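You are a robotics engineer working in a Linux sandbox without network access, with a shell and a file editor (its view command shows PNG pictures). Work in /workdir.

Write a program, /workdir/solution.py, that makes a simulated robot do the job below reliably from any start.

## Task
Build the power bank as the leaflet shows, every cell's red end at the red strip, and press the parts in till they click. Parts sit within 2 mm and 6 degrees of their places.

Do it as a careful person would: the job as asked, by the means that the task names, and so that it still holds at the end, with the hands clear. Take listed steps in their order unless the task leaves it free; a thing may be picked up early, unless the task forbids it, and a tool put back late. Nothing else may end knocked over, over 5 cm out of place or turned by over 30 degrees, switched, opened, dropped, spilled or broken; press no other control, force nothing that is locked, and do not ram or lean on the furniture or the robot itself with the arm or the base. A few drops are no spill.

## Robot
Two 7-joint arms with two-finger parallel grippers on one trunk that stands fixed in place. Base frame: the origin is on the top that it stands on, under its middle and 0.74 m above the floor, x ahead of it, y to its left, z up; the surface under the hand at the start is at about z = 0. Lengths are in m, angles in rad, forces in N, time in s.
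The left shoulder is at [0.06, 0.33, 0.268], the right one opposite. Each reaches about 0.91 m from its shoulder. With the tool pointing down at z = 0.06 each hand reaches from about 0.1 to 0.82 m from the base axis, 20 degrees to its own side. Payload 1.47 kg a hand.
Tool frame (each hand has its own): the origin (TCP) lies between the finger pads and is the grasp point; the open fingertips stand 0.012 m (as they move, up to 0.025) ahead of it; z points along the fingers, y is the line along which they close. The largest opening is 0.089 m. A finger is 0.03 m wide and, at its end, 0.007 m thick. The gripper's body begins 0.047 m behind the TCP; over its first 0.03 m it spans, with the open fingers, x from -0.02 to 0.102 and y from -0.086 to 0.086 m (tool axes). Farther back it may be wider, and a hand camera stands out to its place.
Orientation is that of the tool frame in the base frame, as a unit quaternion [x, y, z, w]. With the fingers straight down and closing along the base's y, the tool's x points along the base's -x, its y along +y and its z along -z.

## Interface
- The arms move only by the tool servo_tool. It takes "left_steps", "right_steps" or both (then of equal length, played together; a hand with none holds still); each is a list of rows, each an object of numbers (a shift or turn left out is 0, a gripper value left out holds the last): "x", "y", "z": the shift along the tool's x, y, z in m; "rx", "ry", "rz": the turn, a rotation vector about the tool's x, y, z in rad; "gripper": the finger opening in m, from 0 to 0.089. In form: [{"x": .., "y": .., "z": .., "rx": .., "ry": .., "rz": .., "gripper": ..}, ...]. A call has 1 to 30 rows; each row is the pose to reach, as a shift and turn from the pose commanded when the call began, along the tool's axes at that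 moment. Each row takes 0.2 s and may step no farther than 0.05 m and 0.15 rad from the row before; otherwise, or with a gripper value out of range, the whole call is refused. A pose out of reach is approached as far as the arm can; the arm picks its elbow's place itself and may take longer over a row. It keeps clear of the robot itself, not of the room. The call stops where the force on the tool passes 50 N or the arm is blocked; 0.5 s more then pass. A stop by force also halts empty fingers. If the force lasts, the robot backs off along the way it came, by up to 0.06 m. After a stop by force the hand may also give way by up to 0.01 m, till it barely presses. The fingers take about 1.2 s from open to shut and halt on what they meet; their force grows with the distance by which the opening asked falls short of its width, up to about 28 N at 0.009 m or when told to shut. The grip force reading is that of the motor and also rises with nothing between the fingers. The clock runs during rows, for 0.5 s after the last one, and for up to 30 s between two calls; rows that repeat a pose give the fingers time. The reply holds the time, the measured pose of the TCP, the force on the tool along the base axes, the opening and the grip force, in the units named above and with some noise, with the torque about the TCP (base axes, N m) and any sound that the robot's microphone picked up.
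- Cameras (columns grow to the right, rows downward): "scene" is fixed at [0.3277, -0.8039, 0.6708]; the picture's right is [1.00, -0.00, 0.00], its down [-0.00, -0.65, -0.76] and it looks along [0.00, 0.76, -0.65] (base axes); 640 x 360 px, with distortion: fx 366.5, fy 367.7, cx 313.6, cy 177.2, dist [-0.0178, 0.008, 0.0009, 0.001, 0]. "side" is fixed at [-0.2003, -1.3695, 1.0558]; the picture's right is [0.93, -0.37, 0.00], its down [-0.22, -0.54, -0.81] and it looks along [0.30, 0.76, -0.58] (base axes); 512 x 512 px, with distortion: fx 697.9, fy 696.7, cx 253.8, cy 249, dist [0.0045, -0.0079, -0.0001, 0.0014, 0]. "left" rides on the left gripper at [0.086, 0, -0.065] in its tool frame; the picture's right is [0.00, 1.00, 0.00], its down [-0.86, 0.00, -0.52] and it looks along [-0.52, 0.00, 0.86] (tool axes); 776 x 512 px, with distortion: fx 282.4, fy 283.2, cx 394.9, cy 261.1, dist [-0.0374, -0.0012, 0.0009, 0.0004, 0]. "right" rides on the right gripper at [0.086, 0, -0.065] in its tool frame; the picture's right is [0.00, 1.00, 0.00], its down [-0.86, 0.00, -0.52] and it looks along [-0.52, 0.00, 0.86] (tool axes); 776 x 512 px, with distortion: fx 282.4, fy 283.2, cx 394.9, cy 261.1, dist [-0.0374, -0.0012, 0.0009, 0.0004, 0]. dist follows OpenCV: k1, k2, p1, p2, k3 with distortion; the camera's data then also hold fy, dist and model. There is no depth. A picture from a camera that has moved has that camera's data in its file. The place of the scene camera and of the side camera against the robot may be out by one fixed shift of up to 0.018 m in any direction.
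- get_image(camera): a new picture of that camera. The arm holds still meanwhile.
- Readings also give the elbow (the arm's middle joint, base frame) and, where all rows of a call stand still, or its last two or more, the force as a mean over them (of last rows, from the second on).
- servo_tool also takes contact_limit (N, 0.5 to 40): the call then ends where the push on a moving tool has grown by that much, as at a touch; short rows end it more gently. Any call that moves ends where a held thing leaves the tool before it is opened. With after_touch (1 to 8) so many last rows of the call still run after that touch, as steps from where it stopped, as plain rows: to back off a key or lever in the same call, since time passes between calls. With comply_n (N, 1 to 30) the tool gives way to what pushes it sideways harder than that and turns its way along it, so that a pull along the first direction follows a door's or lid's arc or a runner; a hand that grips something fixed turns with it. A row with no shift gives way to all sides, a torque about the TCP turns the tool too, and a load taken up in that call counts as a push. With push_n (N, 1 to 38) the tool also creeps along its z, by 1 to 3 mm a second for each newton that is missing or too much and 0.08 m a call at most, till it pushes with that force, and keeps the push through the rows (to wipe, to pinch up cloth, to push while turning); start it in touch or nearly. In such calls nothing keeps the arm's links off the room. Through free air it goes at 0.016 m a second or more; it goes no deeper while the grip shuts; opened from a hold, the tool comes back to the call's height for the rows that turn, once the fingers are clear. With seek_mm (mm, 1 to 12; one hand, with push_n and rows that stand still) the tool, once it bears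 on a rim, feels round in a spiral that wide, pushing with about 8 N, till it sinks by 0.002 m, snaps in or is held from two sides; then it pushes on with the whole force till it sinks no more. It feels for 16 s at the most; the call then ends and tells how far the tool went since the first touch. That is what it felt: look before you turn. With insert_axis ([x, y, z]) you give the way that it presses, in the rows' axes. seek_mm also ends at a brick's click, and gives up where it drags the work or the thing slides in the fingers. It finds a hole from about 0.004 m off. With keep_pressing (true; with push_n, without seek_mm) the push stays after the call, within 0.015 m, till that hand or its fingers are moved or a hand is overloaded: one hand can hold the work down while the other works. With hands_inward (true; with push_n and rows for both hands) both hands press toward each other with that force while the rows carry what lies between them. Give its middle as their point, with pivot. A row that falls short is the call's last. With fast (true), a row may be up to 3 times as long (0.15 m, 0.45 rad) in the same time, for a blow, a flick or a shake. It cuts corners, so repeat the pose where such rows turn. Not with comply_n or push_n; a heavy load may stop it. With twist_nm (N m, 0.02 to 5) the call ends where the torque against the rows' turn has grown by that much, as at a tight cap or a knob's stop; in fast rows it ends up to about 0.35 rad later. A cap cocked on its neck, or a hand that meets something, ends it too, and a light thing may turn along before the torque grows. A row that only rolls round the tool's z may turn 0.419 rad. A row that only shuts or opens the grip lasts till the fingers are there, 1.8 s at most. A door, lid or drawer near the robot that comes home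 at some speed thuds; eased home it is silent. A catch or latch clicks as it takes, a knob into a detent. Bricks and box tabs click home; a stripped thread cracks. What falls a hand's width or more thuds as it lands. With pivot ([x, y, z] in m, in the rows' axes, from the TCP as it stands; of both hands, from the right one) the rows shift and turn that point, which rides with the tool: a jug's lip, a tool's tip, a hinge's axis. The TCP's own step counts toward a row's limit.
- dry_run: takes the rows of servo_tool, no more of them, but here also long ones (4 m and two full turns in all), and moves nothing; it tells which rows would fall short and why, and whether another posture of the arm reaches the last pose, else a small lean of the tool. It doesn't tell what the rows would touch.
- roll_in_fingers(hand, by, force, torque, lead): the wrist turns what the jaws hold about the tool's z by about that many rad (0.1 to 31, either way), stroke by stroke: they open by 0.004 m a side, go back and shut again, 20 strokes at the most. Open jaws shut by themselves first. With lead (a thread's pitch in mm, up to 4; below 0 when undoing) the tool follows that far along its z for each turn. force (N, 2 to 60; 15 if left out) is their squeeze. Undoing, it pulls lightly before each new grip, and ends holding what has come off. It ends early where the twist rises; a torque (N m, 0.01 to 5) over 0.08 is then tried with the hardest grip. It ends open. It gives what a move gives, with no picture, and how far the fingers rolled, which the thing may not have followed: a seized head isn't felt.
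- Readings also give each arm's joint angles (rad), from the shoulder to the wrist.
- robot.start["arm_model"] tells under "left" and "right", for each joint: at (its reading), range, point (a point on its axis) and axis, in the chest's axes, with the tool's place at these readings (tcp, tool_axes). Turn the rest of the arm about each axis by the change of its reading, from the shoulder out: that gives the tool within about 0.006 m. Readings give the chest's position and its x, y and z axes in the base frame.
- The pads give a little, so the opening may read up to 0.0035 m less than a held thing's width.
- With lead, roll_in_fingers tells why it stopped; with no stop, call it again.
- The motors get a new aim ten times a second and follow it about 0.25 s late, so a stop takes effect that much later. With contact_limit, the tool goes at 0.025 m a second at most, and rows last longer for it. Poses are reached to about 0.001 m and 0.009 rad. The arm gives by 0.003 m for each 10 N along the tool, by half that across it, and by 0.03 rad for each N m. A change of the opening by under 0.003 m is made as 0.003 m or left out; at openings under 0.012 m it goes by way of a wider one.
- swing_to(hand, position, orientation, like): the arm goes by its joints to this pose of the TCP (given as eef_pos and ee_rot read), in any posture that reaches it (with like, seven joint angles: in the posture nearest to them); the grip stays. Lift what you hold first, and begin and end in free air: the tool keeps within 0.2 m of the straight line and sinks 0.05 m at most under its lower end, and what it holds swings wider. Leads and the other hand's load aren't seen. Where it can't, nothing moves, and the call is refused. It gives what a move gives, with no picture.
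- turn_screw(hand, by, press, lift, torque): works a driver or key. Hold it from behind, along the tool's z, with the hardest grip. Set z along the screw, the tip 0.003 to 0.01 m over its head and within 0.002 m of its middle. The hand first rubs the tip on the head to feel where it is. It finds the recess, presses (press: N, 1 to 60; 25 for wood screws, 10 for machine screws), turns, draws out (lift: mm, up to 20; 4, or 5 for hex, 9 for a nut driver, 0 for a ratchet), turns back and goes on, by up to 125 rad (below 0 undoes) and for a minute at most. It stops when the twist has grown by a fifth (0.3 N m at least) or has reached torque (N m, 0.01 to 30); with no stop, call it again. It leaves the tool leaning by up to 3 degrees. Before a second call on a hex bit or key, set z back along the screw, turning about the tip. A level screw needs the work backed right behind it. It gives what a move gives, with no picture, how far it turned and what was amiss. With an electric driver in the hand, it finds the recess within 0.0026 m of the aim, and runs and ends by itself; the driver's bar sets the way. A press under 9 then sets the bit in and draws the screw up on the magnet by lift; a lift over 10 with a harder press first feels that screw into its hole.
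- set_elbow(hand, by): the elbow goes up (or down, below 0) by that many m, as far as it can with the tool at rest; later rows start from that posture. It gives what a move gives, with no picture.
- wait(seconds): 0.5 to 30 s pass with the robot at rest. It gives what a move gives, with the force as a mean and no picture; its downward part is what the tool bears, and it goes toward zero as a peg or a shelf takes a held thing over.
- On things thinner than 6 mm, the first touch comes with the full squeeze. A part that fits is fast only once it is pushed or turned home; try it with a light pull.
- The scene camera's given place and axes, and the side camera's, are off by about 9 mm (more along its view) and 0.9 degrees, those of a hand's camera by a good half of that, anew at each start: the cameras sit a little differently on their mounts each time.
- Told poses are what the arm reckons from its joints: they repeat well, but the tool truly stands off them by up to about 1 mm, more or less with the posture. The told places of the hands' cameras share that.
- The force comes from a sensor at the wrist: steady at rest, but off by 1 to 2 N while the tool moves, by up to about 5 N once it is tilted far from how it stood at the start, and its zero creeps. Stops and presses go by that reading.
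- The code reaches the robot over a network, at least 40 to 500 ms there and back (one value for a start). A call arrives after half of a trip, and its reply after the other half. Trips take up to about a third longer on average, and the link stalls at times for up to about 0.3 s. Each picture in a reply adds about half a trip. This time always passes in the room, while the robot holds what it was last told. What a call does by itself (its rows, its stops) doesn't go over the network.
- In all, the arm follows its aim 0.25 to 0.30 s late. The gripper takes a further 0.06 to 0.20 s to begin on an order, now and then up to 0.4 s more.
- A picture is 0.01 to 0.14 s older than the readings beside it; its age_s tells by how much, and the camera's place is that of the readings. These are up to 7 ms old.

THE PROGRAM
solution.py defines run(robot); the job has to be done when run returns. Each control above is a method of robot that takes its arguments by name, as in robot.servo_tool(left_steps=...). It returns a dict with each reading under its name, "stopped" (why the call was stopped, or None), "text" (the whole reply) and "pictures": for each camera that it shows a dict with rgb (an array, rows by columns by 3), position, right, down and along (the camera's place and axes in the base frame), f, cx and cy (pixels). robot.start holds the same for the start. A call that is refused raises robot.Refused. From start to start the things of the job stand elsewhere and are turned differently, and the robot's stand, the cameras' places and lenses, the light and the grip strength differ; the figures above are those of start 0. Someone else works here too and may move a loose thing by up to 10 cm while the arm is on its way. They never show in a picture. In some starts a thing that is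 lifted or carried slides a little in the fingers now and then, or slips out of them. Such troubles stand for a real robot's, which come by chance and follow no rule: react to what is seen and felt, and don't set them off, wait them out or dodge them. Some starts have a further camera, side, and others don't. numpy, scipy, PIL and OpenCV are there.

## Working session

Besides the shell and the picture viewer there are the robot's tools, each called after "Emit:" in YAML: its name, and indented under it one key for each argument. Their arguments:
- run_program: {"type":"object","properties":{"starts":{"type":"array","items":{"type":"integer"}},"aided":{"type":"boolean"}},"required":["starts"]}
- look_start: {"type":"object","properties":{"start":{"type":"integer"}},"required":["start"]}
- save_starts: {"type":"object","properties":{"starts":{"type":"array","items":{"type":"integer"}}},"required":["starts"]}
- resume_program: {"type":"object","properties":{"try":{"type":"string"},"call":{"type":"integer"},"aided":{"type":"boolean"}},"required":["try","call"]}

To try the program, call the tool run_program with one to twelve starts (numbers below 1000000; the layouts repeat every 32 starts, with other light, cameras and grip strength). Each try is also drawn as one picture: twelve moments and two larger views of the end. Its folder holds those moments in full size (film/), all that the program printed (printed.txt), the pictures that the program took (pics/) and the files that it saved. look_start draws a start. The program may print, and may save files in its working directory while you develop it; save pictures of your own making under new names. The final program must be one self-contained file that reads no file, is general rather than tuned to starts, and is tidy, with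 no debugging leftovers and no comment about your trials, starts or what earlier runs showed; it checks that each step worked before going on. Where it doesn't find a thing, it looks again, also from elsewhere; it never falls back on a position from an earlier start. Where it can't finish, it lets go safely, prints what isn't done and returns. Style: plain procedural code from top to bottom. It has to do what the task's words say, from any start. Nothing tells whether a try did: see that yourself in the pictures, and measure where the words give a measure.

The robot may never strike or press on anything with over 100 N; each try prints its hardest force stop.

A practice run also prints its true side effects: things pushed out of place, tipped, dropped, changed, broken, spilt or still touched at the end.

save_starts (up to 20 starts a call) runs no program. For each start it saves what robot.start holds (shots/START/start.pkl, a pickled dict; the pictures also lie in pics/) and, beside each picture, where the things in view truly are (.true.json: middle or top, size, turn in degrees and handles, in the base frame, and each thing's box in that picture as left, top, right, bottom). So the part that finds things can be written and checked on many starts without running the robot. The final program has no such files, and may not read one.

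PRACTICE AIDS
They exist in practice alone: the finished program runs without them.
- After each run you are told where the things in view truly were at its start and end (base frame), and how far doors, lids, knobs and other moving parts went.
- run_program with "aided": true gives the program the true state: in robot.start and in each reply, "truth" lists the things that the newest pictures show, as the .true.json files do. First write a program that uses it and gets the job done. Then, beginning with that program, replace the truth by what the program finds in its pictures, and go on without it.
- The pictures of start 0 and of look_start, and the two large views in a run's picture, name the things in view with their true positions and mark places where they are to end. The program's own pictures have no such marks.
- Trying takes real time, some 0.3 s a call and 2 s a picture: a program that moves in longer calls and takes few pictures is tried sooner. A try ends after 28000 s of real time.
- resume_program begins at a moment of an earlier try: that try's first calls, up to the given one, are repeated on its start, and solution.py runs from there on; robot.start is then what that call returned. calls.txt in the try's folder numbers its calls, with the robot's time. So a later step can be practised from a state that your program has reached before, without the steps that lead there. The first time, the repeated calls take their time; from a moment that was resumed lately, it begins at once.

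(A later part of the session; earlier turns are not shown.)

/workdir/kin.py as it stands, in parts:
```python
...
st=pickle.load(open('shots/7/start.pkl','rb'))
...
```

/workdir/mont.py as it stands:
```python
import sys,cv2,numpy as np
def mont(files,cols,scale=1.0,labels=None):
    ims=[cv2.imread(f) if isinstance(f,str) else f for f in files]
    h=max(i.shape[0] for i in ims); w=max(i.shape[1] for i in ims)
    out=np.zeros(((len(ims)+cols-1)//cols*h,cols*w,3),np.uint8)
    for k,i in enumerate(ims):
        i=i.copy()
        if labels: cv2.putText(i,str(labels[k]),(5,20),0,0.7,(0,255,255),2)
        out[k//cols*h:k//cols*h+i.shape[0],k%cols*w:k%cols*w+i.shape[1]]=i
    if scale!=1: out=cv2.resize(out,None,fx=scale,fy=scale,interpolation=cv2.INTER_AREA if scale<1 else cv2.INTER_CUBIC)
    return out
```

View /workdir/v/lay.png

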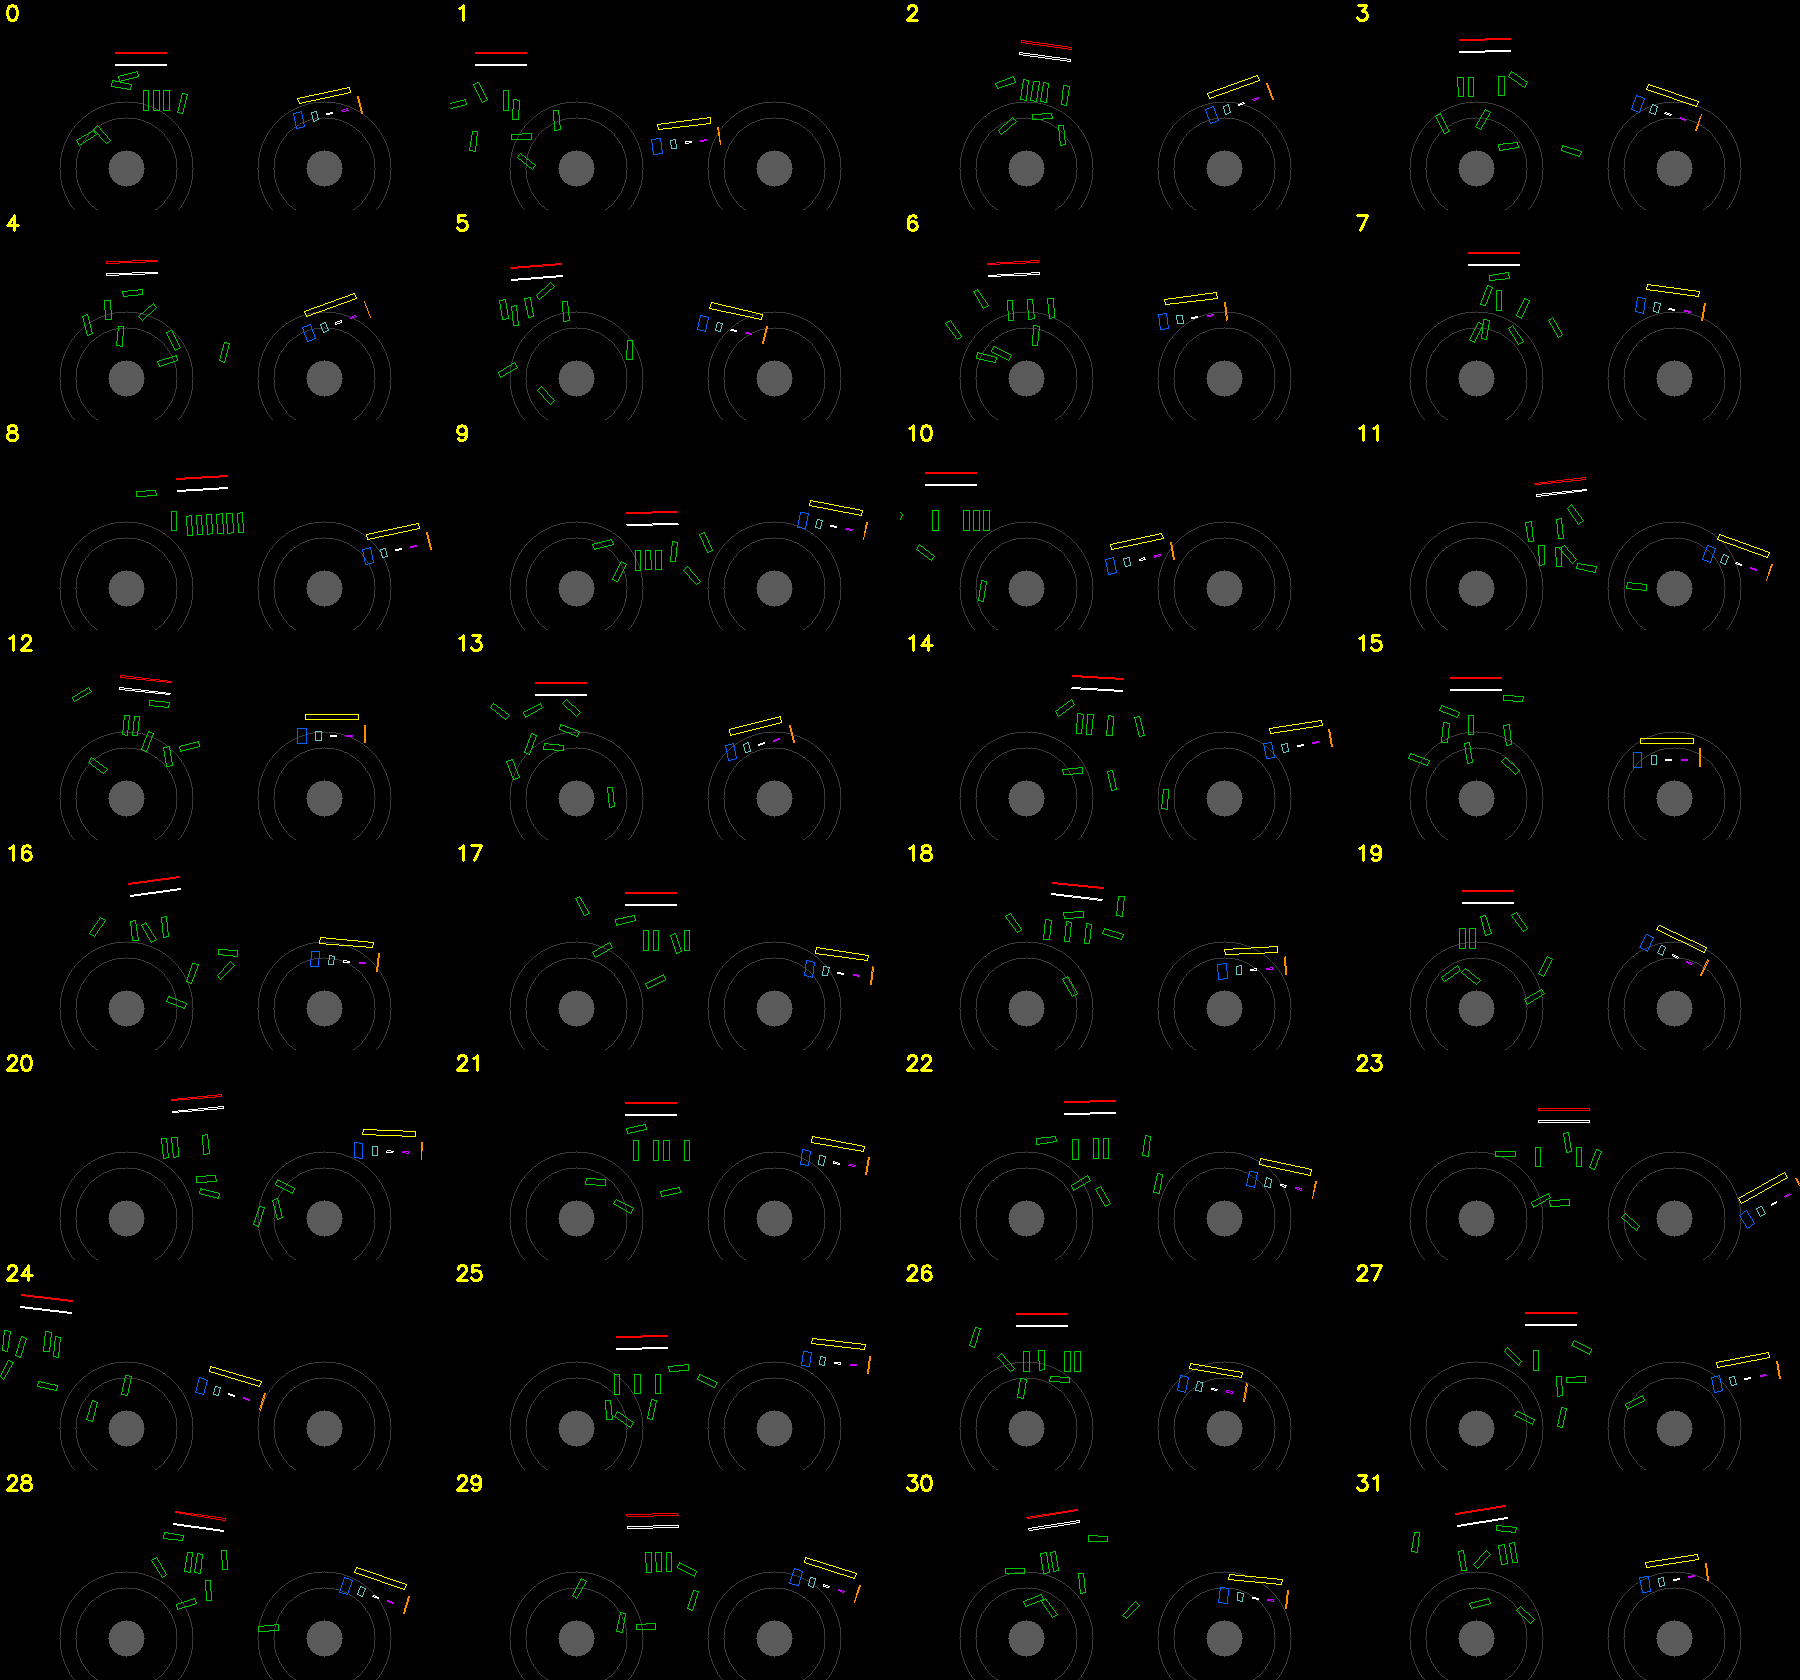

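View /workdir/v/layall.png

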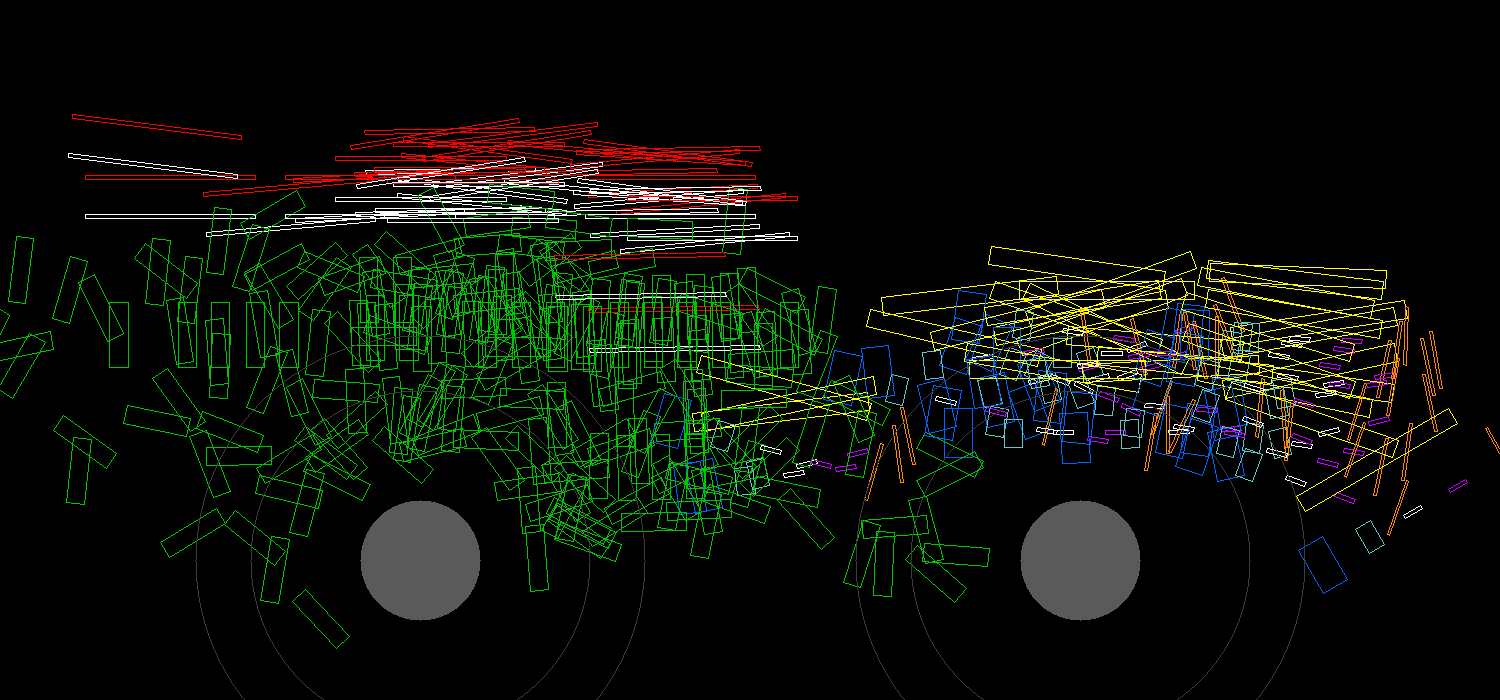

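```bash
cd /workdir && python3 -c "
from mont import mont
import cv2
cv2.imwrite('v/m.png',mont(['shots/%d/pics/000_%s.png'%(s,h) for s in (0,5,13) for h in ('left','right')],2,1))
"; ls runs/009_start7 runs/009_start7/pics runs/010_start7/pics runs/011_start7/pics runs/012_start7/pics | head -150
```

```text
runs/009_start7:
calls.txt
film
film.png
pics
printed.txt
solution.py

runs/009_start7/pics:
000_left.json
000_left.png
000_right.json
000_right.png
000_scene.json
000_scene.png
000_side.json
000_side.png
011_left.json
011_left.png
016_left.json
016_left.png
020_left.json
020_left.png
024_left.json
024_left.png
039_left.json
039_left.png
048_left.json
048_left.png
053_left.json
053_left.png
056_left.json
056_left.png
061_left.json
061_left.png
076_left.json
076_left.png

runs/010_start7/pics:
000_left.json
000_left.png
000_right.json
000_right.png
000_scene.json
000_scene.png
000_side.json
000_side.png
012_left.json
012_left.png
017_left.json
017_left.png
022_left.json
022_left.png
034_left.json
034_left.png
044_left.json
044_left.png
049_left.json
049_left.png
054_left.json
054_left.png
066_left.json
066_left.png
079_right.json
079_right.png
084_right.json
084_right.png
088_right.json
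088_right.png
100_right.json
100_right.png
110_right.json
110_right.png
114_right.json
114_right.png
119_right.json
119_right.png
130_right.json
130_right.png
140_right.json
140_right.png
144_right.json
144_right.png
149_right.json
149_right.png
160_right.json
160_right.png
169_right.json
169_right.png
174_right.json
174_right.png
178_right.json
178_right.png
189_right.json
189_right.png
198_right.json
198_right.png
203_right.json
203_right.png
207_right.json
207_right.png
218_right.json
218_right.png

runs/011_start7/pics:
219_right.json
219_right.png
230_left.json
230_left.png
235_left.json
235_left.png
239_left.json
239_left.png
248_left.json
248_left.png
256_left.json
256_left.png
261_left.json
261_left.png
265_left.json
265_left.png
273_left.json
273_left.png
282_left.json
282_left.png
287_left.json
287_left.png
291_left.json
291_left.png
299_left.json
299_left.png
308_left.json
308_left.png
312_left.json
312_left.png
316_left.json
316_left.png
325_left.json
325_left.png
334_left.json
334_left.png
338_left.json
338_left.png
342_left.json
342_left.png
351_left.json
351_left.png
359_left.json
359_left.png
363_left.json
```

View /workdir/v/m.png

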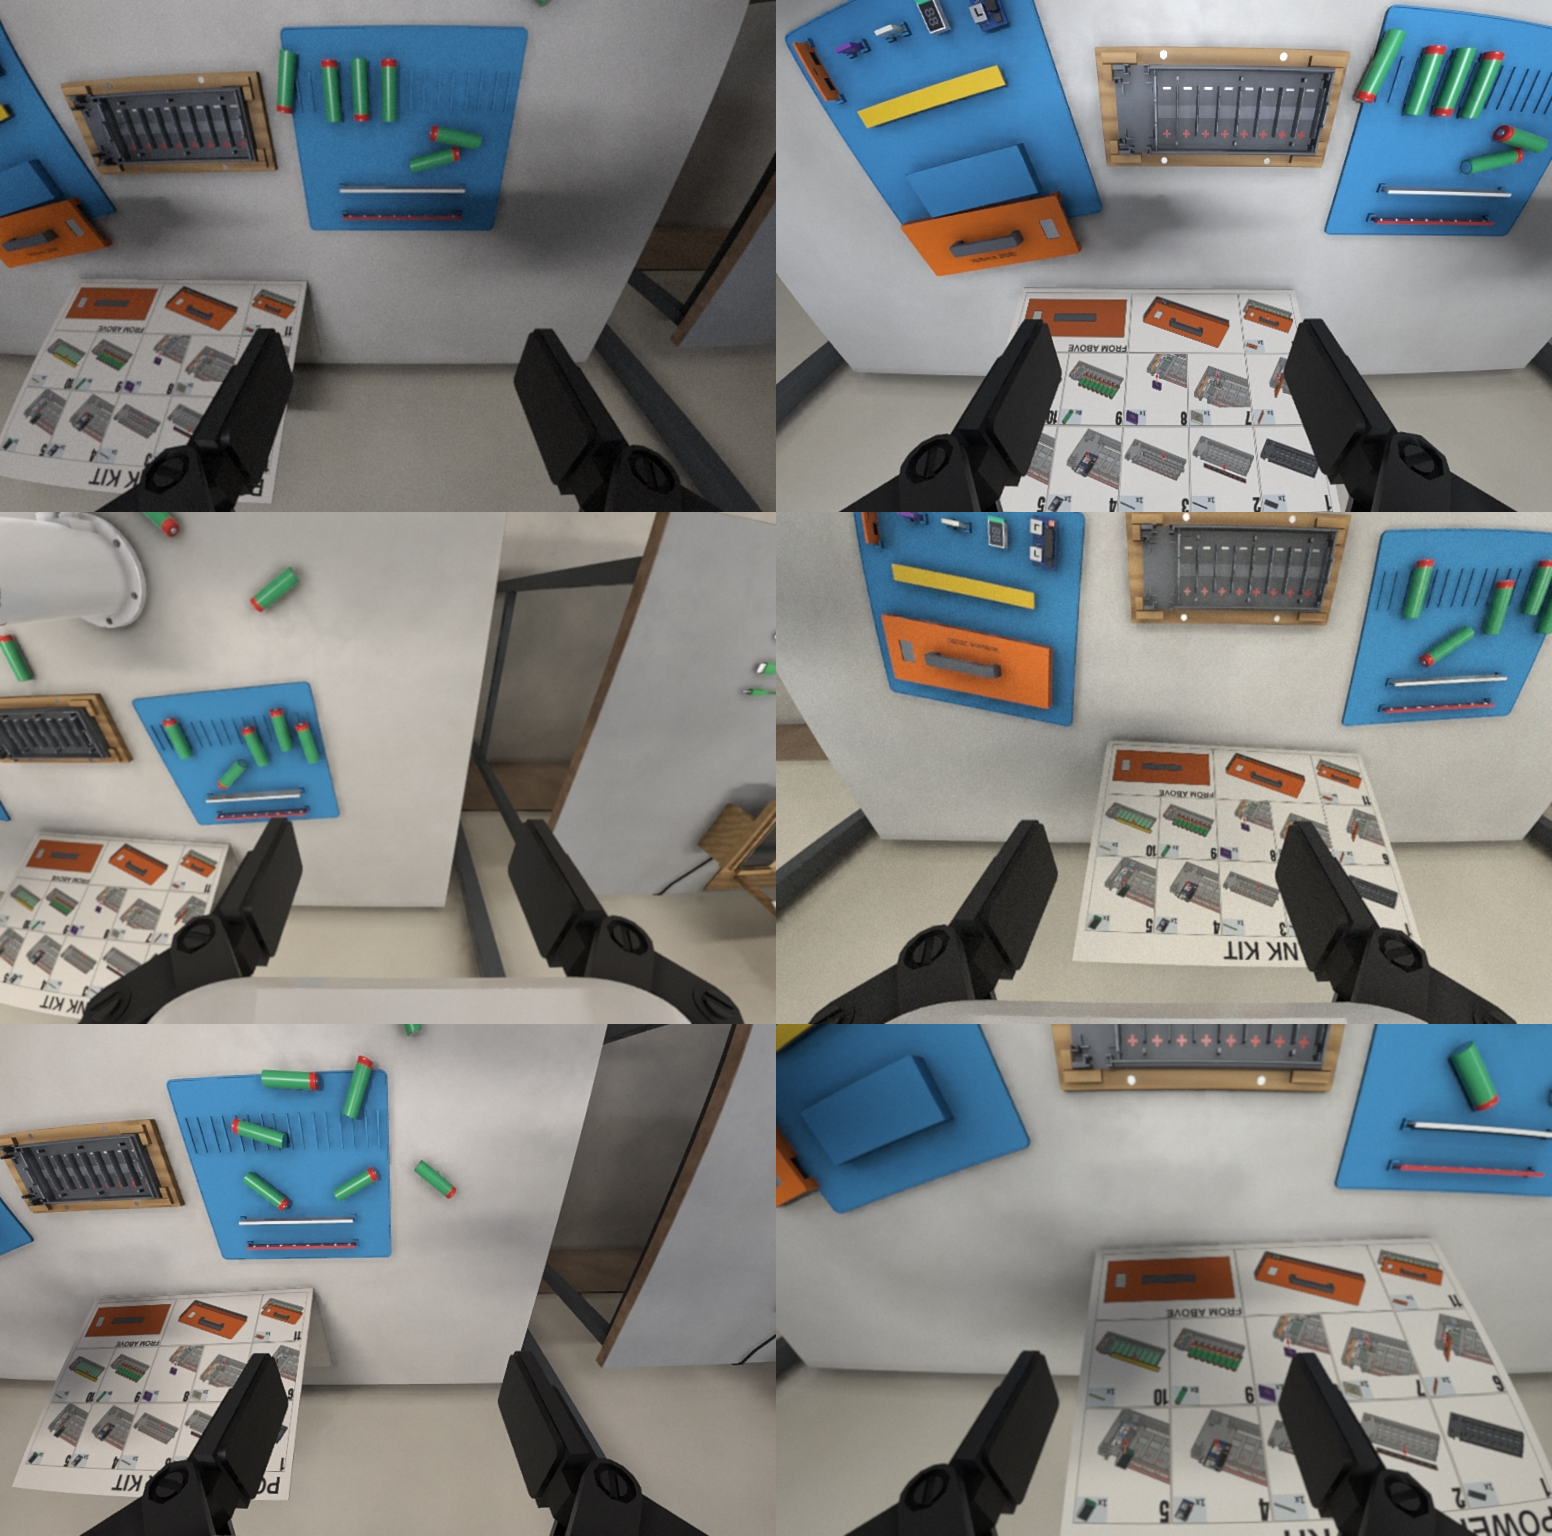

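```bash
cd /workdir && for r in 013 014; do echo == $r; sed -n '/^def q(h)/,$p' runs/${r}_start7/solution.py | tail -32; head -c 6000 runs/${r}_start7/printed.txt; done; python3 -c "
from kin import *
print(st['arm_model']['right']['range'],st['arm_model']['left']['range'],st['arm_model']['right']['point'],st['arm_model']['right']['at'])"
```

```text
== 013
def q(h): return np.round(S['last'][h+'_joint angles'],2).tolist()
def at(h,r,az,z): return np.r_[BASE[h]+r*np.array([np.cos(az),np.sin(az)]),z]
def swing(h,p,hd,s):
    d=np.array(p[:2])-BASE[h];az=np.arctan2(d[1],d[0]);m=np.array([1,1,1,1,1,1,1]) if h=='right' else np.array([-1,1,-1,1,-1,1,-1])
    like=m*np.array([az-.8*s,.4,s,2.2,2.5*s,-.6,wrap(-2.45*s-(hd-az))])
    try:
        S['last']=S['r'].swing_to(hand=h,position=list(map(float,p)),orientation=list(map(float,Rot.from_matrix(DOWN(hd)).as_quat())),like=list(map(float,like)))
    except S['r'].Refused as e: print('refused',e);return
    S[h]=(np.array(p,float),DOWN(hd));print('swing',np.round(like,2).tolist(),q(h),S['last']['clock'],extra(S['last']))
def dry(h,poses,g):
    p0,R0=S[h]
    rows=[dict(zip(('x','y','z','rx','ry','rz','gripper'),map(float,np.r_[R0.T@(p-p0),Rot.from_matrix(R0.T@R).as_rotvec(),g]))) for p,R in poses]
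    return S['r'].dry_run(**{h+'_steps':rows})['text']
def run(robot):
    init(robot);h='right'
    reset('left',[.25,.55,.3],1.0)
    swing(h,at(h,.33,0,.3),0,1)
    for r,az,z,rel in [(.33,0,.12,0),(.45,.3,.12,-1),(.45,.9,.12,-1.5),(.25,.5,.12,-1.5),(.18,0,.12,-1.5),(.25,-.8,.12,-1),(.5,-.7,.12,0),(.3,0,.12,0),(.3,0,.12,0),(.3,0,.12,-.1)]:
        travel(h,at(h,r,az,z),DOWN(az+rel));print((r,az,z,rel),q(h),np.round(S['last'][h+'_elbow'],2).tolist(),(pose(h)[0]-at(h,r,az,z))*1000)
    for g in (.016,.028,.05,.076):
      for rel in (0,-.5,-1.05,-1.57,-2.1):
        travel(h,at(h,.22,0,.12),DOWN(rel),grip=g)
        rs=np.arange(.2,.085,-.005)
        t=dry(h,[(at(h,r,0,.034),DOWN(rel)) for r in rs],g)
        import re
        m=re.search(r'row (\d+)',t)
        print(g,rel,q(h),'first bad r',rs[int(m.group(1))-1] if m else None,t[t.find('('):][:150])
    travel(h,at(h,.33,0,.3),DOWN(0))
    swing(h,at(h,.33,0,.3),0,-1)
    reset(h,at(h,.33,0,.3),0);print(q(h))
swing [-0.8, 0.4, 1.0, 2.2, 2.5, -0.6, -2.45] [-1.41, 0.34, 1.72, 1.84, 2.8, -1.36, -2.75] 8.4 
(0.33, 0, 0.12, 0) [-1.11, 0.56, 1.42, 2.21, 2.46, -0.96, -2.42] [0.18, -0.45, 0.51] [-0.4  0.  -0.5]
(0.45, 0.3, 0.12, -1) [-0.32, 0.76, 1.0, 1.65, 2.44, -1.13, -1.57] [0.29, -0.36, 0.46] [ 0.1  0.  -0.3]
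(0.45, 0.9, 0.12, -1.5) [0.27, 0.75, 0.99, 1.66, 2.45, -1.12, -1.08] [0.26, -0.23, 0.46] [ 0.2 -0.6  0.1]
(0.25, 0.5, 0.12, -1.5) [-1.31, 0.21, 1.93, 2.46, 2.87, -0.78, -1.31] [0.12, -0.36, 0.56] [-0.5  0.2 -0.2]
(0.18, 0, 0.12, -1.5) [-1.98, 0.55, 2.3, 2.73, 2.61, -0.87, -0.89] [0.05, -0.46, 0.54] [ 0.  -0.5  0.4]
(0.25, -0.8, 0.12, -1) [-2.27, 0.69, 1.86, 2.54, 2.34, -1.01, -1.18] [-0.02, -0.5, 0.5] [-0.1  0.2  0. ]
(0.5, -0.7, 0.12, 0) [-1.33, 1.16, 1.36, 1.4, 2.02, -1.45, -2.45] [0.18, -0.58, 0.38] [ 0.3  0.  -0.7]
(0.3, 0, 0.12, 0) [-1.25, 0.9, 1.72, 2.39, 2.15, -1.18, -2.06] [0.18, -0.53, 0.46] [-0.4  0.3  0.2]
(0.3, 0, 0.12, 0) [-1.25, 0.9, 1.72, 2.39, 2.15, -1.18, -2.06] [0.18, -0.53, 0.46] [ 0.2 -0.4  0.1]
(0.3, 0, 0.12, -0.1) [-1.25, 0.87, 1.71, 2.39, 2.17, -1.16, -1.98] [0.18, -0.52, 0.46] [ 0.1 -0.4 -0.1]
0.016 0 [-1.49, 0.91, 1.98, 2.68, 2.22, -1.15, -1.96] first bad r 0.14999999999999997 (row 11: the arm would meet the robot's body; short by 0.005 m and 0.0 rad; no clear posture reaches the last pose from here)
0.016 -0.5 [-1.56, 0.76, 1.99, 2.66, 2.32, -1.04, -1.58] first bad r 0.15999999999999998 (row 9: the arm would meet the robot's body; short by 0.005 m and 0.0 rad; no clear posture reaches the last pose from here)
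0.016 -1.05 [-1.66, 0.61, 2.02, 2.62, 2.45, -0.94, -1.2] first bad r 0.15999999999999998 (row 9: the arm would meet the robot's body; short by 0.005 m and 0.0 rad; no clear posture reaches the last pose from here)
0.016 -1.57 [-1.78, 0.47, 2.07, 2.6, 2.59, -0.86, -0.85] first bad r 0.13999999999999996 (row 13: the arm would meet the robot's body; short by 0.005 m and 0.0 rad; no clear posture reaches the last pose from here)
0.016 -2.1 [-1.94, 0.36, 2.15, 2.58, 2.72, -0.81, -0.49] first bad r 0.13499999999999995 (row 14: the arm would meet the robot's body; short by 0.004 m and 0.0 rad; no clear posture reaches the last pose from here)
0.028 0 [-1.49, 0.91, 1.97, 2.67, 2.23, -1.15, -1.96] first bad r 0.15499999999999997 (row 10: the arm would meet the robot's body; short by 0.005 m and 0.0 rad; no clear posture reaches the last pose from here)
0.028 -0.5 [-1.55, 0.77, 1.98, 2.65, 2.31, -1.05, -1.57] first bad r 0.16499999999999998 (row 8: the arm would meet the robot's body; short by 0.005 m and 0.0 rad; no clear posture reaches the last pose from here)
0.028 -1.05 [-1.66, 0.6, 2.01, 2.62, 2.45, -0.94, -1.2] first bad r 0.15999999999999998 (row 9: the arm would meet the robot's body; short by 0.005 m and 0.0 rad; no clear posture reaches the last pose from here)
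0.028 -1.57 [-1.78, 0.47, 2.06, 2.6, 2.59, -0.86, -0.86] first bad r 0.14499999999999996 (row 12: the arm would meet the robot's body; short by 0.005 m and 0.0 rad; no clear posture reaches the last pose from here)
0.028 -2.1 [-1.92, 0.36, 2.14, 2.58, 2.72, -0.81, -0.49] first bad r 0.13499999999999995 (row 14: the arm would meet the robot's body; short by 0.004 m and 0.0 rad; no clear posture reaches the last pose from here)
0.05 0 [-1.49, 0.92, 1.97, 2.68, 2.22, -1.15, -1.96] first bad r 0.15999999999999998 (row 9: the arm would meet the robot's body; short by 0.005 m and 0.0 rad; no clear posture reaches the last pose from here)
0.05 -0.5 [-1.56, 0.76, 1.98, 2.65, 2.32, -1.04, -1.58] first bad r 0.15999999999999998 (row 9: the arm would meet the robot's body; short by 0.004 m and 0.0 rad; no clear posture reaches the last pose from here)
0.05 -1.05 [-1.66, 0.61, 2.02, 2.62, 2.45, -0.94, -1.2] first bad r 0.15999999999999998 (row 9: the arm would meet the robot's body; short by 0.005 m and 0.0 rad; no clear posture reaches the last pose from here)
0.05 -1.57 [-1.78, 0.47, 2.07, 2.6, 2.58, -0.86, -0.84] first bad r 0.15999999999999998 (row 9: the arm would meet the robot's body; short by 0.005 m and 0.0 rad; no clear posture reaches the last pose from here)
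0.05 -2.1 [-1.92, 0.36, 2.14, 2.58, 2.71, -0.81, -0.48] first bad r 0.13999999999999996 (row 13: the arm would meet the robot's body; short by 0.005 m and 0.0 rad; no clear posture reaches the last pose from here)
0.076 0 [-1.48, 0.92, 1.97, 2.68, 2.22, -1.15, -1.95] first bad r 0.15999999999999998 (row 9: the arm would meet the robot's body; short by 0.005 m and 0.0 rad; no clear posture reaches the last pose from here)
0.076 -0.5 [-1.56, 0.77, 1.99, 2.65, 2.32, -1.05, -1.57] first bad r 0.16499999999999998 (row 8: the arm would meet the robot's body; short by 0.004 m and 0.0 rad; no clear posture reaches the last pose from here)
0.076 -1.05 [-1.65, 0.61, 2.02, 2.63, 2.44, -0.94, -1.18] first bad r 0.15999999999999998 (row 9: the arm would meet the robot's body; short by 0.005 m and 0.0 rad; no clear posture reaches the last pose from here)
0.076 -1.57 [-1.78, 0.47, 2.07, 2.6, 2.58, -0.86, -0.85] first bad r 0.15999999999999998 (row 9: the arm would meet the robot's body; short by 0.004 m and 0.0 rad; no clear posture reaches the last pose from here)
0.076 -2.1 [-1.92, 0.36, 2.14, 2.58, 2.71, -0.81, -0.48] first bad r 0.14499999999999996 (row 12: the arm would meet the robot's body; short by 0.004 m and 0.0 rad; no clear posture reaches the last pose from here)
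swing [0.8, 0.4, -1.0, 2.2, -2.5, -0.6, 2.45] [1.43, 0.19, -1.6, 1.83, -2.94, -1.33, 2.92] 87.4 
[0.0, -0.51, 0.0, 2.31, -0.0, 1.34, 0.0]
== 014
def q(h): return np.round(S['last'][h+'_joint angles'],2).tolist()
def at(h,r,az,z): return np.r_[BASE[h]+r*np.array([np.cos(az),np.sin(az)]),z]
def swing(h,p,hd,s):
    d=np.array(p[:2])-BASE[h];az=np.arctan2(d[1],d[0]);m=np.array([1,1,1,1,1,1,1]) if h=='right' else np.array([-1,1,-1,1,-1,1,-1])
    like=m*np.array([az-.8*s,.4,s,2.2,2.5*s,-.6,wrap(-2.45*s-(hd-az))])
    try:
        S['last']=S['r'].swing_to(hand=h,position=list(map(float,p)),orientation=list(map(float,Rot.from_matrix(DOWN(hd)).as_quat())),like=list(map(float,like)))
    except S['r'].Refused as e: print('refused',e);return
    S[h]=(np.array(p,float),DOWN(hd));print('swing',np.round(like,2).tolist(),q(h),S['last']['clock'],extra(S['last']))
def dry(h,poses,g):
    p0,R0=S[h]
    rows=[dict(zip(('x','y','z','rx','ry','rz','gripper'),map(float,np.r_[R0.T@(p-p0),Rot.from_matrix(R0.T@R).as_rotvec(),g]))) for p,R in poses]
    return S['r'].dry_run(**{h+'_steps':rows})['text']

def run(robot):
    import re
    init(robot);h='right'
    reset('left',[.25,.55,.3],1.0)
    swing(h,at(h,.33,0,.3),0,1)
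    for g in (.014,.03,.05,.076):
      for rel in (0,-.5,-1.05,-1.57,-2.1):
        travel(h,at(h,.22,0,.12),DOWN(rel),grip=g)
        o=''
        for tilt in (4,8,12,16,22,30):
            R=Rot.from_euler('y',tilt,degrees=True).as_matrix()@DOWN(rel)
            rs=np.arange(.18,.085,-.005)
            t=dry(h,[(at(h,r,0,.008)-R[:,2]*ext(g),R) for r in rs],g)
            m=re.search(r'row (\d+)',t)
            o+=' %d:%s%s'%(tilt,round(rs[int(m.group(1))-1]*1000+5) if m else 'all','' if 'body' in t else 'J'+''.join(re.findall(r'joint ([\d, ]*) at',t)[:1]))
        print(g,rel,o)
swing [-0.8, 0.4, 1.0, 2.2, 2.5, -0.6, -2.45] [-1.41, 0.34, 1.72, 1.84, 2.8, -1.36, -2.75] 8.4 
0.014 0  4:160 8:140 12:120 16:95 22:allJ 30:allJ
0.014 -0.5  4:160 8:140 12:120 16:95 22:95 30:allJ
0.014 -1.05  4:155 8:135 12:120 16:115 22:105 30:95
0.014 -1.57  4:155 8:135 12:130 16:125 22:115 30:100
0.014 -2.1  4:155 8:135 12:120 16:115 22:105 30:95
0.03 0  4:160 8:140 12:120 16:100 22:allJ 30:allJ
0.03 -0.5  4:160 8:140 12:120 16:100 22:100 30:95
0.03 -1.05  4:160 8:140 12:125 16:115 22:105 30:105
0.03 -1.57  4:155 8:140 12:135 16:125 22:115 30:105
0.03 -2.1  4:155 8:140 12:120 16:115 22:105 30:105
0.05 0  4:160 8:140 12:120 16:100 22:allJ 30:allJ
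0.05 -0.5  4:160 8:140 12:120 16:105 22:100 30:100
0.05 -1.05  4:160 8:135 12:125 16:120 22:115 30:110
0.05 -1.57  4:160 8:145 12:140 16:130 22:120 30:115
0.05 -2.1  4:155 8:135 12:125 16:120 22:115 30:110
0.076 0  4:155 8:125 12:110 16:100 22:allJ 30:allJ
0.076 -0.5  4:160 8:125 12:115 16:105 22:105 30:100
0.076 -1.05  4:155 8:135 12:130 16:125 22:125 30:125
0.076 -1.57  4:160 8:155 12:145 16:140 22:130 30:125
0.076 -2.1  4:155 8:135 12:130 16:125 22:125 30:125
[[-3.05433, 3.05433], [-2.02458, 2.05949], [-3.05433, 3.05433], [-0.05236, 3.15905], [-3.05433, 3.05433], [-1.65806, 3.10669], [-3.05433, 3.05433]] [[-3.05433, 3.05433], [-2.02458, 2.05949], [-3.05433, 3.05433], [-0.05236, 3.15905], [-3.05433, 3.05433], [-1.65806, 3.10669], [-3.05433, 3.05433]] [[0.06, -0.33, 0.0], [0.06, -0.33, 0.0], [0.0327, -0.3504, 0.291], [0.0785, -0.3254, 0.2971], [0.3801, -0.1586, 0.2302], [0.3801, -0.1586, 0.2302], [0.4465, -0.1215, 0.1332]] [0.64228, -0.11659, -0.1412, 2.1005, -0.01798, 1.15663, -2.63231]
```

```bash
mkdir -p /workdir/src && cd /workdir/src && cat > a_head.py <<'E'
"""Builds the power bank kit, guided by the two hand cameras.

Poses are 4 x 4 matrices in the base frame; lengths are in metres unless a name says mm.
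"""
import cv2
import numpy as np
from scipy.optimize import least_squares
from scipy.spatial.transform import Rotation

MM = 0.001
HANDS = ("left", "right")
SHOULDER = {"left": np.array([0.06, 0.33]), "right": np.array([0.06, -0.33])}
OUTER_SIDE = {"left": 1, "right": -1}
TRAVEL_HEIGHT = 0.11

# What the program has learnt so far: readings, camera corrections, places of things.
world = {}


# ---------------------------------------------------------------- poses

def wrap(angle):
    return (angle + np.pi) % (2 * np.pi) - np.pi


def pose(place=(0, 0, 0), turn=(0, 0, 0)):
    result = np.eye(4)
    result[:3, :3] = Rotation.from_rotvec(turn).as_matrix()
    result[:3, 3] = place
    return result


def flat(x, y, z, yaw):
    return pose((x, y, z), (0, 0, yaw))


def pointing_down(x, y, z, heading):
    """The tool with its fingers down and its camera toward the heading."""
    return flat(x, y, z, heading) @ np.diag([1.0, -1.0, -1.0, 1.0])


def raised(frame, by):
    return pose((0, 0, by)) @ frame


def yaw_of(frame):
    return np.arctan2(frame[1, 0], frame[0, 0])


def turn_of(frame):
    return Rotation.from_matrix(frame[:3, :3]).as_rotvec()


def apply(frame, points):
    return np.asarray(points, float) @ frame[:3, :3].T + frame[:3, 3]


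def inverse(frame):
    return np.linalg.inv(frame)


E
cat > b_arm.py <<'E'
# ---------------------------------------------------------------- arms

def measured(hand):
    reply = world["reply"]
    return pose(reply[hand + "_eef_pos"], Rotation.from_quat(reply[hand + "_ee_rot"]).as_rotvec())


def opening(hand):
    return world["reply"][hand + "_opening"]


def tip_reach(gap):
    """How far the fingertips stand ahead of the TCP at this opening."""
    return np.interp(gap / MM, [0, 8, 20, 30, 40, 60, 89], [24.5, 25.3, 25.3, 25.1, 24.2, 21.2, 12.2]) * MM


def rows_for(hand, poses, gap):
    back = inverse(world["aim"][hand])
    rows = []
    for goal in poses:
        step = back @ goal
        row = dict(zip(("x", "y", "z", "rx", "ry", "rz"), map(float, np.r_[step[:3, 3], turn_of(step)])))
        if gap is not None:
            row["gripper"] = float(gap)
        rows.append(row)
    return {hand + "_steps": rows}


def play(hand, poses, gap=None, **options):
    """Runs the tool through the poses; tells whether it arrived at the last one."""
    for first in range(0, len(poses), 30):
        chunk = poses[first:first + 30]
        reply = world["reply"] = world["robot"].servo_tool(**rows_for(hand, chunk, gap), **options)
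        world["clicks"] += reply["text"].count("heard: snap")
        goal, now = chunk[-1], measured(hand)
        miss = np.r_[now[:3, 3] - goal[:3, 3], turn_of(now @ inverse(goal))]
        # Rows count from the commanded pose: small misses are joint steps, large ones have moved that pose.
        large = np.abs(miss) > [1.5 * MM] * 3 + [0.015] * 3
        taken = np.where(large, miss, 0.2 * miss)
        aim = pose(turn=taken[3:]) @ goal
        aim[:3, 3] = goal[:3, 3] + taken[:3]
        world["aim"][hand] = aim
        note_move(hand, miss, reply, options)
        if reply["stopped"] or "out of reach" in reply["text"]:
            return False
    return True


def straight(start, goal, step=0.04):
    shift, turn = goal[:3, 3] - start[:3, 3], turn_of(inverse(start) @ goal)
    count = int(max(np.linalg.norm(shift) / step, np.linalg.norm(turn) / 0.13)) + 1
    return [pose(shift * k / count) @ start @ pose(turn=turn * k / count) for k in range(1, count + 1)]


def move(hand, goal, step=0.04, gap=None, **options):
    return play(hand, straight(world["aim"][hand], goal, step), gap, **options)


def rise(hand, height, step=0.03):
    aim = world["aim"][hand]
    return aim[2, 3] > height - 0.004 or move(hand, raised(aim, height - aim[2, 3]), step)


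def set_fingers(hand, gap):
    play(hand, [world["aim"][hand]], gap)
    return opening(hand)


def to_polar(hand, tool, posture):
    """Radius, bearing, height, heading against the bearing and lean of a tool pose, seen from the shoulder."""
    out = tool[:2, 3] - SHOULDER[hand]
    bearing = np.arctan2(out[1], out[0])
    axis = flat(0, 0, 0, -bearing)[:3, :3] @ tool[:3, 2]
    lean = np.cross([0, 0, -1], axis) / np.sinc(np.arccos(np.clip(-axis[2], -1, 1)) / np.pi)
    twist = yaw_of(pose(turn=-lean) @ flat(0, 0, 0, -bearing) @ tool)
    middle = -2.4 * posture
    return np.array([np.hypot(*out), bearing, tool[2, 3], middle + wrap(twist - middle), lean[0], lean[1]])


def from_polar(hand, radius, bearing, height, twist, lean_aside=0.0, lean_in=0.0):
    place = flat(*SHOULDER[hand], height, bearing) @ pose((radius, 0, 0), (lean_aside, lean_in, 0))
    return place @ pointing_down(0, 0, 0, twist)


def suits(hand, tool, posture):
    """Posture 0 is the usual one; with the wrist flipped to either side (1, -1) the tool gets nearer the arm's foot."""
    radius, _, _, twist, _, lean_in = to_polar(hand, tool, posture)
    if posture == 0:
        return radius + 0.2 * min(lean_in, 0.1) >= 0.23 and abs(twist) <= 2.55
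    return radius <= 0.48 and -4.85 <= twist * posture <= 0.15


def posture_for(hand, tools):
    side = 1 if to_polar(hand, tools[0], 0)[3] < 0 else -1
    for posture in (world["posture"][hand], 0, side, -side):
        if all(suits(hand, tool, posture) for tool in tools):
            return posture
    return None


def arc(hand, goal):
    """A way round the arm's own foot that keeps back from the leaflet."""
    start = world["aim"][hand]
    first, last = (to_polar(hand, tool, world["posture"][hand]) for tool in (start, goal))
    change = last - first
    length = np.linalg.norm([change[0], change[1] * max(first[0], last[0]), change[2]])
    turn = max(abs(change[1] + change[3]) + np.linalg.norm(change[4:]), abs(change[1]))
    count = int(max(length / 0.034, turn / 0.12)) + 1
    farthest = max(start[0, 3], goal[0, 3], 0.40) - SHOULDER[hand][0]
    poses = []
    for k in range(1, count + 1):
        point = first + change * k / count
        point[0] = min(point[0], farthest / max(np.cos(point[1]), 0.1))
        poses += straight(poses[-1] if poses else start, from_polar(hand, *point), 0.045)
    return poses


def swing(hand, tool, posture):
    _, bearing, _, twist, _, _ = to_polar(hand, tool, posture)
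    if posture == 0:
        like = np.array([bearing, -0.5, 0, 2.4, 0, 1.0, -twist])
    else:
        like = np.array([bearing - 1.95 * posture, 0.37, 2.27 * posture, 2.05, 2.6 * posture, -0.89, -2.6 * posture - twist])
    like[::2] *= -OUTER_SIDE[hand]
    world["reply"] = world["robot"].swing_to(
        hand=hand, position=tool[:3, 3].tolist(), like=like.tolist(),
        orientation=Rotation.from_matrix(tool[:3, :3]).as_quat().tolist())
    world["aim"][hand], world["posture"][hand] = tool, posture
    note_swing(hand, like, tool)


def change_posture(hand, posture):
    station = from_polar(hand, 0.40, 0.7 * OUTER_SIDE[hand], 0.30, 0.0, lean_in=-0.5)
    play(hand, arc(hand, station))
    if posture and world["posture"][hand]:
        swing(hand, station, 0)
    swing(hand, station, posture)


def park(hand):
    if not world["parked"][hand]:
        rise(hand, TRAVEL_HEIGHT)
        play(hand, arc(hand, from_polar(hand, 0.38, 1.45 * OUTER_SIDE[hand], 0.30, 0.0)))
        world["parked"][hand] = True


def travel(hand, goal, gap=None, then=()):
    """Takes the tool over the things on the table to a pose above them, in a posture that also suits the poses after it."""
    park(HANDS[hand == "left"])
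    world["parked"][hand] = False
    posture = posture_for(hand, [goal, *then])
    if posture is None:
        return False
    rise(hand, min(TRAVEL_HEIGHT, goal[2, 3]))
    if posture != world["posture"][hand]:
        rise(hand, TRAVEL_HEIGHT)
        change_posture(hand, posture)
    return play(hand, arc(hand, goal), gap)


def start_up(robot):
    world.update(robot=robot, reply=robot.start, clicks=0, aim={}, posture={}, parked={})
    for hand in HANDS:
        swing(hand, from_polar(hand, 0.33, 0.3 * OUTER_SIDE[hand], 0.32, 0.0), 0)
        world["parked"][hand] = False


E
cat > y_dbg.py <<'E'
np.set_printoptions(precision=1, suppress=True, linewidth=220)
def extra(r): return ' | '.join(l for l in r['text'].split('\n') if l.strip() and not any(l.startswith(k) for k in ('left_','right_','chest','clock','truth','left joints','right joints','stopped in row')))[:260]
def log(*a):
    with open('log.txt','a') as f: print(*a,file=f)
def note_move(hand, miss, r, options):
    e=extra(r)
    log(' mv',hand[0],'t%.0f'%r['clock'],'at',np.array(r[hand+'_eef_pos'])*1000,'miss',miss*1000,'F',np.array(r[hand+'_wrist_force']),'op %.1f'%(r[hand+'_opening']*1000),options or '','STOP' if r['stopped'] else '',e)
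    if 'out of reach' in e or (r['stopped'] and not options): print('!!',hand,e,r['stopped'])
def note_swing(hand, like, tool):
    r=world['reply'];log(' swing',hand[0],'t%.0f'%r['clock'],np.round(like,2).tolist(),np.round(r[hand+'_joint angles'],2).tolist(),(measured(hand)[:3,3]-tool[:3,3])*1000,extra(r))
E
cat > t_survey.py <<'E'
def run(robot):
    start_up(robot)
    for hand in HANDS:
        for b in (-1.1, -0.35, 0.4, 1.2)[::1 if hand=='left' else -1]:
            travel(hand, from_polar(hand, 0.33, b * OUTER_SIDE[hand], 0.32, 0.0, lean_in=-0.1))
            robot.get_image(camera=hand)
        if hand=='left': park('left')
    for hand in HANDS:
        for tw in (-1,1):
            print(travel(hand, from_polar(hand, 0.19, 0.2, 0.15, tw)),world['posture'],end=' ')
        print(travel(hand, from_polar(hand, 0.55, -1.0*OUTER_SIDE[hand], 0.15, 0)),world['posture'])
    park('right')
E
cat > ../mk.sh <<'E'
#!/bin/bash
cd /workdir/src && cat "$@" > ../solution.py && python3 -m py_compile ../solution.py && wc -l ../solution.py
E
chmod +x ../mk.sh; ../mk.sh a_head.py b_arm.py y_dbg.py t_survey.py
```

```text
250 ../solution.py
```

Emit:
run_program:
  starts: [24,25]

```text
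start 24: the program ran to its end; ended at 145 s after 45 calls; force stops 0; side effects: none; picture: runs/016_start24/film.png
truly, at the start (base frame, m): red contact strip middle [0.493, 0.593, 0.013], turned -97.0 degrees; white contact strip middle [0.454, 0.597, 0.013], turned -97.0 degrees; orange port plate middle [0.148, -0.124, 0.014], turned -106.0 degrees; white torch lens middle [0.17, -0.021, 0.014], turned -106.0 degrees; purple key panel middle [0.156, -0.071, 0.014], turned -106.0 degrees; green round cell middle [0.35, 0.729, 0.014], turned -97.0 degrees; green round cell middle [0.254, 0.729, 0.011], turned 60.0 degrees; green round cell middle [0.33, 0.68, 0.014], turned -106.0 degrees; green round cell middle [0.348, 0.592, 0.013], turned 84.0 degrees; green round cell middle [0.199, 0.593, 0.009], turned -12.0 degrees; green round cell middle [0.33, 0.56, 0.014], turned -97.0 degrees; green round cell middle [0.117, 0.443, 0.009], turned 75.0 degrees; green round cell middle [0.202, 0.328, 0.009], turned -102.0 degrees; blue socket board middle [0.199, 0.079, 0.02], turned -106.0 degrees; charge display middle [0.184, 0.027, 0.014], turned -106.0 degrees; yellow cell bar middle [0.232, -0.034, 0.016], turned -106.0 degrees
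truly, at the end (base frame, m): red contact strip middle [0.493, 0.593, 0.013], turned -97.0 degrees; white contact strip middle [0.454, 0.597, 0.013], turned -97.0 degrees; orange port plate middle [0.148, -0.124, 0.014], turned -106.0 degrees; white torch lens middle [0.17, -0.021, 0.014], turned -106.0 degrees; purple key panel middle [0.156, -0.071, 0.014], turned -106.0 degrees; green round cell middle [0.35, 0.729, 0.014], turned -97.0 degrees; green round cell middle [0.254, 0.729, 0.011], turned 60.0 degrees; green round cell middle [0.33, 0.68, 0.014], turned -106.0 degrees; green round cell middle [0.348, 0.592, 0.013], turned 84.0 degrees; green round cell middle [0.199, 0.593, 0.009], turned -12.0 degrees; green round cell middle [0.33, 0.56, 0.014], turned -97.0 degrees; green round cell middle [0.117, 0.443, 0.009], turned 75.0 degrees; green round cell middle [0.202, 0.328, 0.009], turned -102.0 degrees; blue socket board middle [0.199, 0.079, 0.02], turned -106.0 degrees; charge display middle [0.184, 0.027, 0.014], turned -106.0 degrees; yellow cell bar middle [0.232, -0.034, 0.016], turned -106.0 degrees
True {'left': 1, 'right': 0} True {'left': -1, 'right': 0} True {'left': 0, 'right': 0}
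True {'left': 0, 'right': 1} True {'left': 0, 'right': -1} True {'left': 0, 'right': 0}

start 25: the program ran to its end; ended at 149 s after 45 calls; force stops 0; side effects: none; picture: runs/016_start25/film.png
truly, at the start (base frame, m): red contact strip middle [0.364, 0.11, 0.013], turned -89.0 degrees; white contact strip middle [0.324, 0.109, 0.013], turned -89.0 degrees; orange port plate middle [0.27, -0.647, 0.014], turned -97.0 degrees; white torch lens middle [0.276, -0.542, 0.014], turned -97.0 degrees; purple key panel middle [0.27, -0.594, 0.014], turned -97.0 degrees; green round cell middle [0.12, 0.221, 0.011], turned -85.0 degrees; green round cell middle [0.205, 0.193, 0.014], turned 91.0 degrees; green round cell middle [0.088, 0.171, 0.009], turned -35.0 degrees; green round cell middle [0.206, 0.125, 0.014], turned -89.0 degrees; green round cell middle [0.123, 0.077, 0.011], turned -101.0 degrees; green round cell middle [0.206, 0.057, 0.014], turned -89.0 degrees; green round cell middle [0.217, -0.107, 0.009], turned -26.0 degrees; green round cell middle [0.259, -0.012, 0.013], turned -176.0 degrees; blue socket board middle [0.29, -0.438, 0.02], turned -97.0 degrees; charge display middle [0.283, -0.492, 0.014], turned -97.0 degrees; yellow cell bar middle [0.34, -0.545, 0.016], turned -97.0 degrees
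truly, at the end (base frame, m): red contact strip middle [0.364, 0.11, 0.013], turned -89.0 degrees; white contact strip middle [0.324, 0.109, 0.013], turned -89.0 degrees; orange port plate middle [0.27, -0.647, 0.014], turned -97.0 degrees; white torch lens middle [0.276, -0.542, 0.014], turned -97.0 degrees; purple key panel middle [0.27, -0.594, 0.014], turned -97.0 degrees; green round cell middle [0.12, 0.221, 0.011], turned -85.0 degrees; green round cell middle [0.205, 0.193, 0.014], turned 91.0 degrees; green round cell middle [0.088, 0.171, 0.009], turned -35.0 degrees; green round cell middle [0.206, 0.125, 0.014], turned -89.0 degrees; green round cell middle [0.123, 0.077, 0.011], turned -101.0 degrees; green round cell middle [0.206, 0.057, 0.014], turned -89.0 degrees; green round cell middle [0.217, -0.107, 0.009], turned -26.0 degrees; green round cell middle [0.259, -0.012, 0.013], turned -176.0 degrees; blue socket board middle [0.29, -0.438, 0.02], turned -97.0 degrees; charge display middle [0.283, -0.492, 0.014], turned -97.0 degrees; yellow cell bar middle [0.34, -0.545, 0.016], turned -97.0 degrees
True {'left': 1, 'right': 0} True {'left': -1, 'right': 0} True {'left': 0, 'right': 0}
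True {'left': 0, 'right': 1} True {'left': 0, 'right': -1} True {'left': 0, 'right': 0}
```

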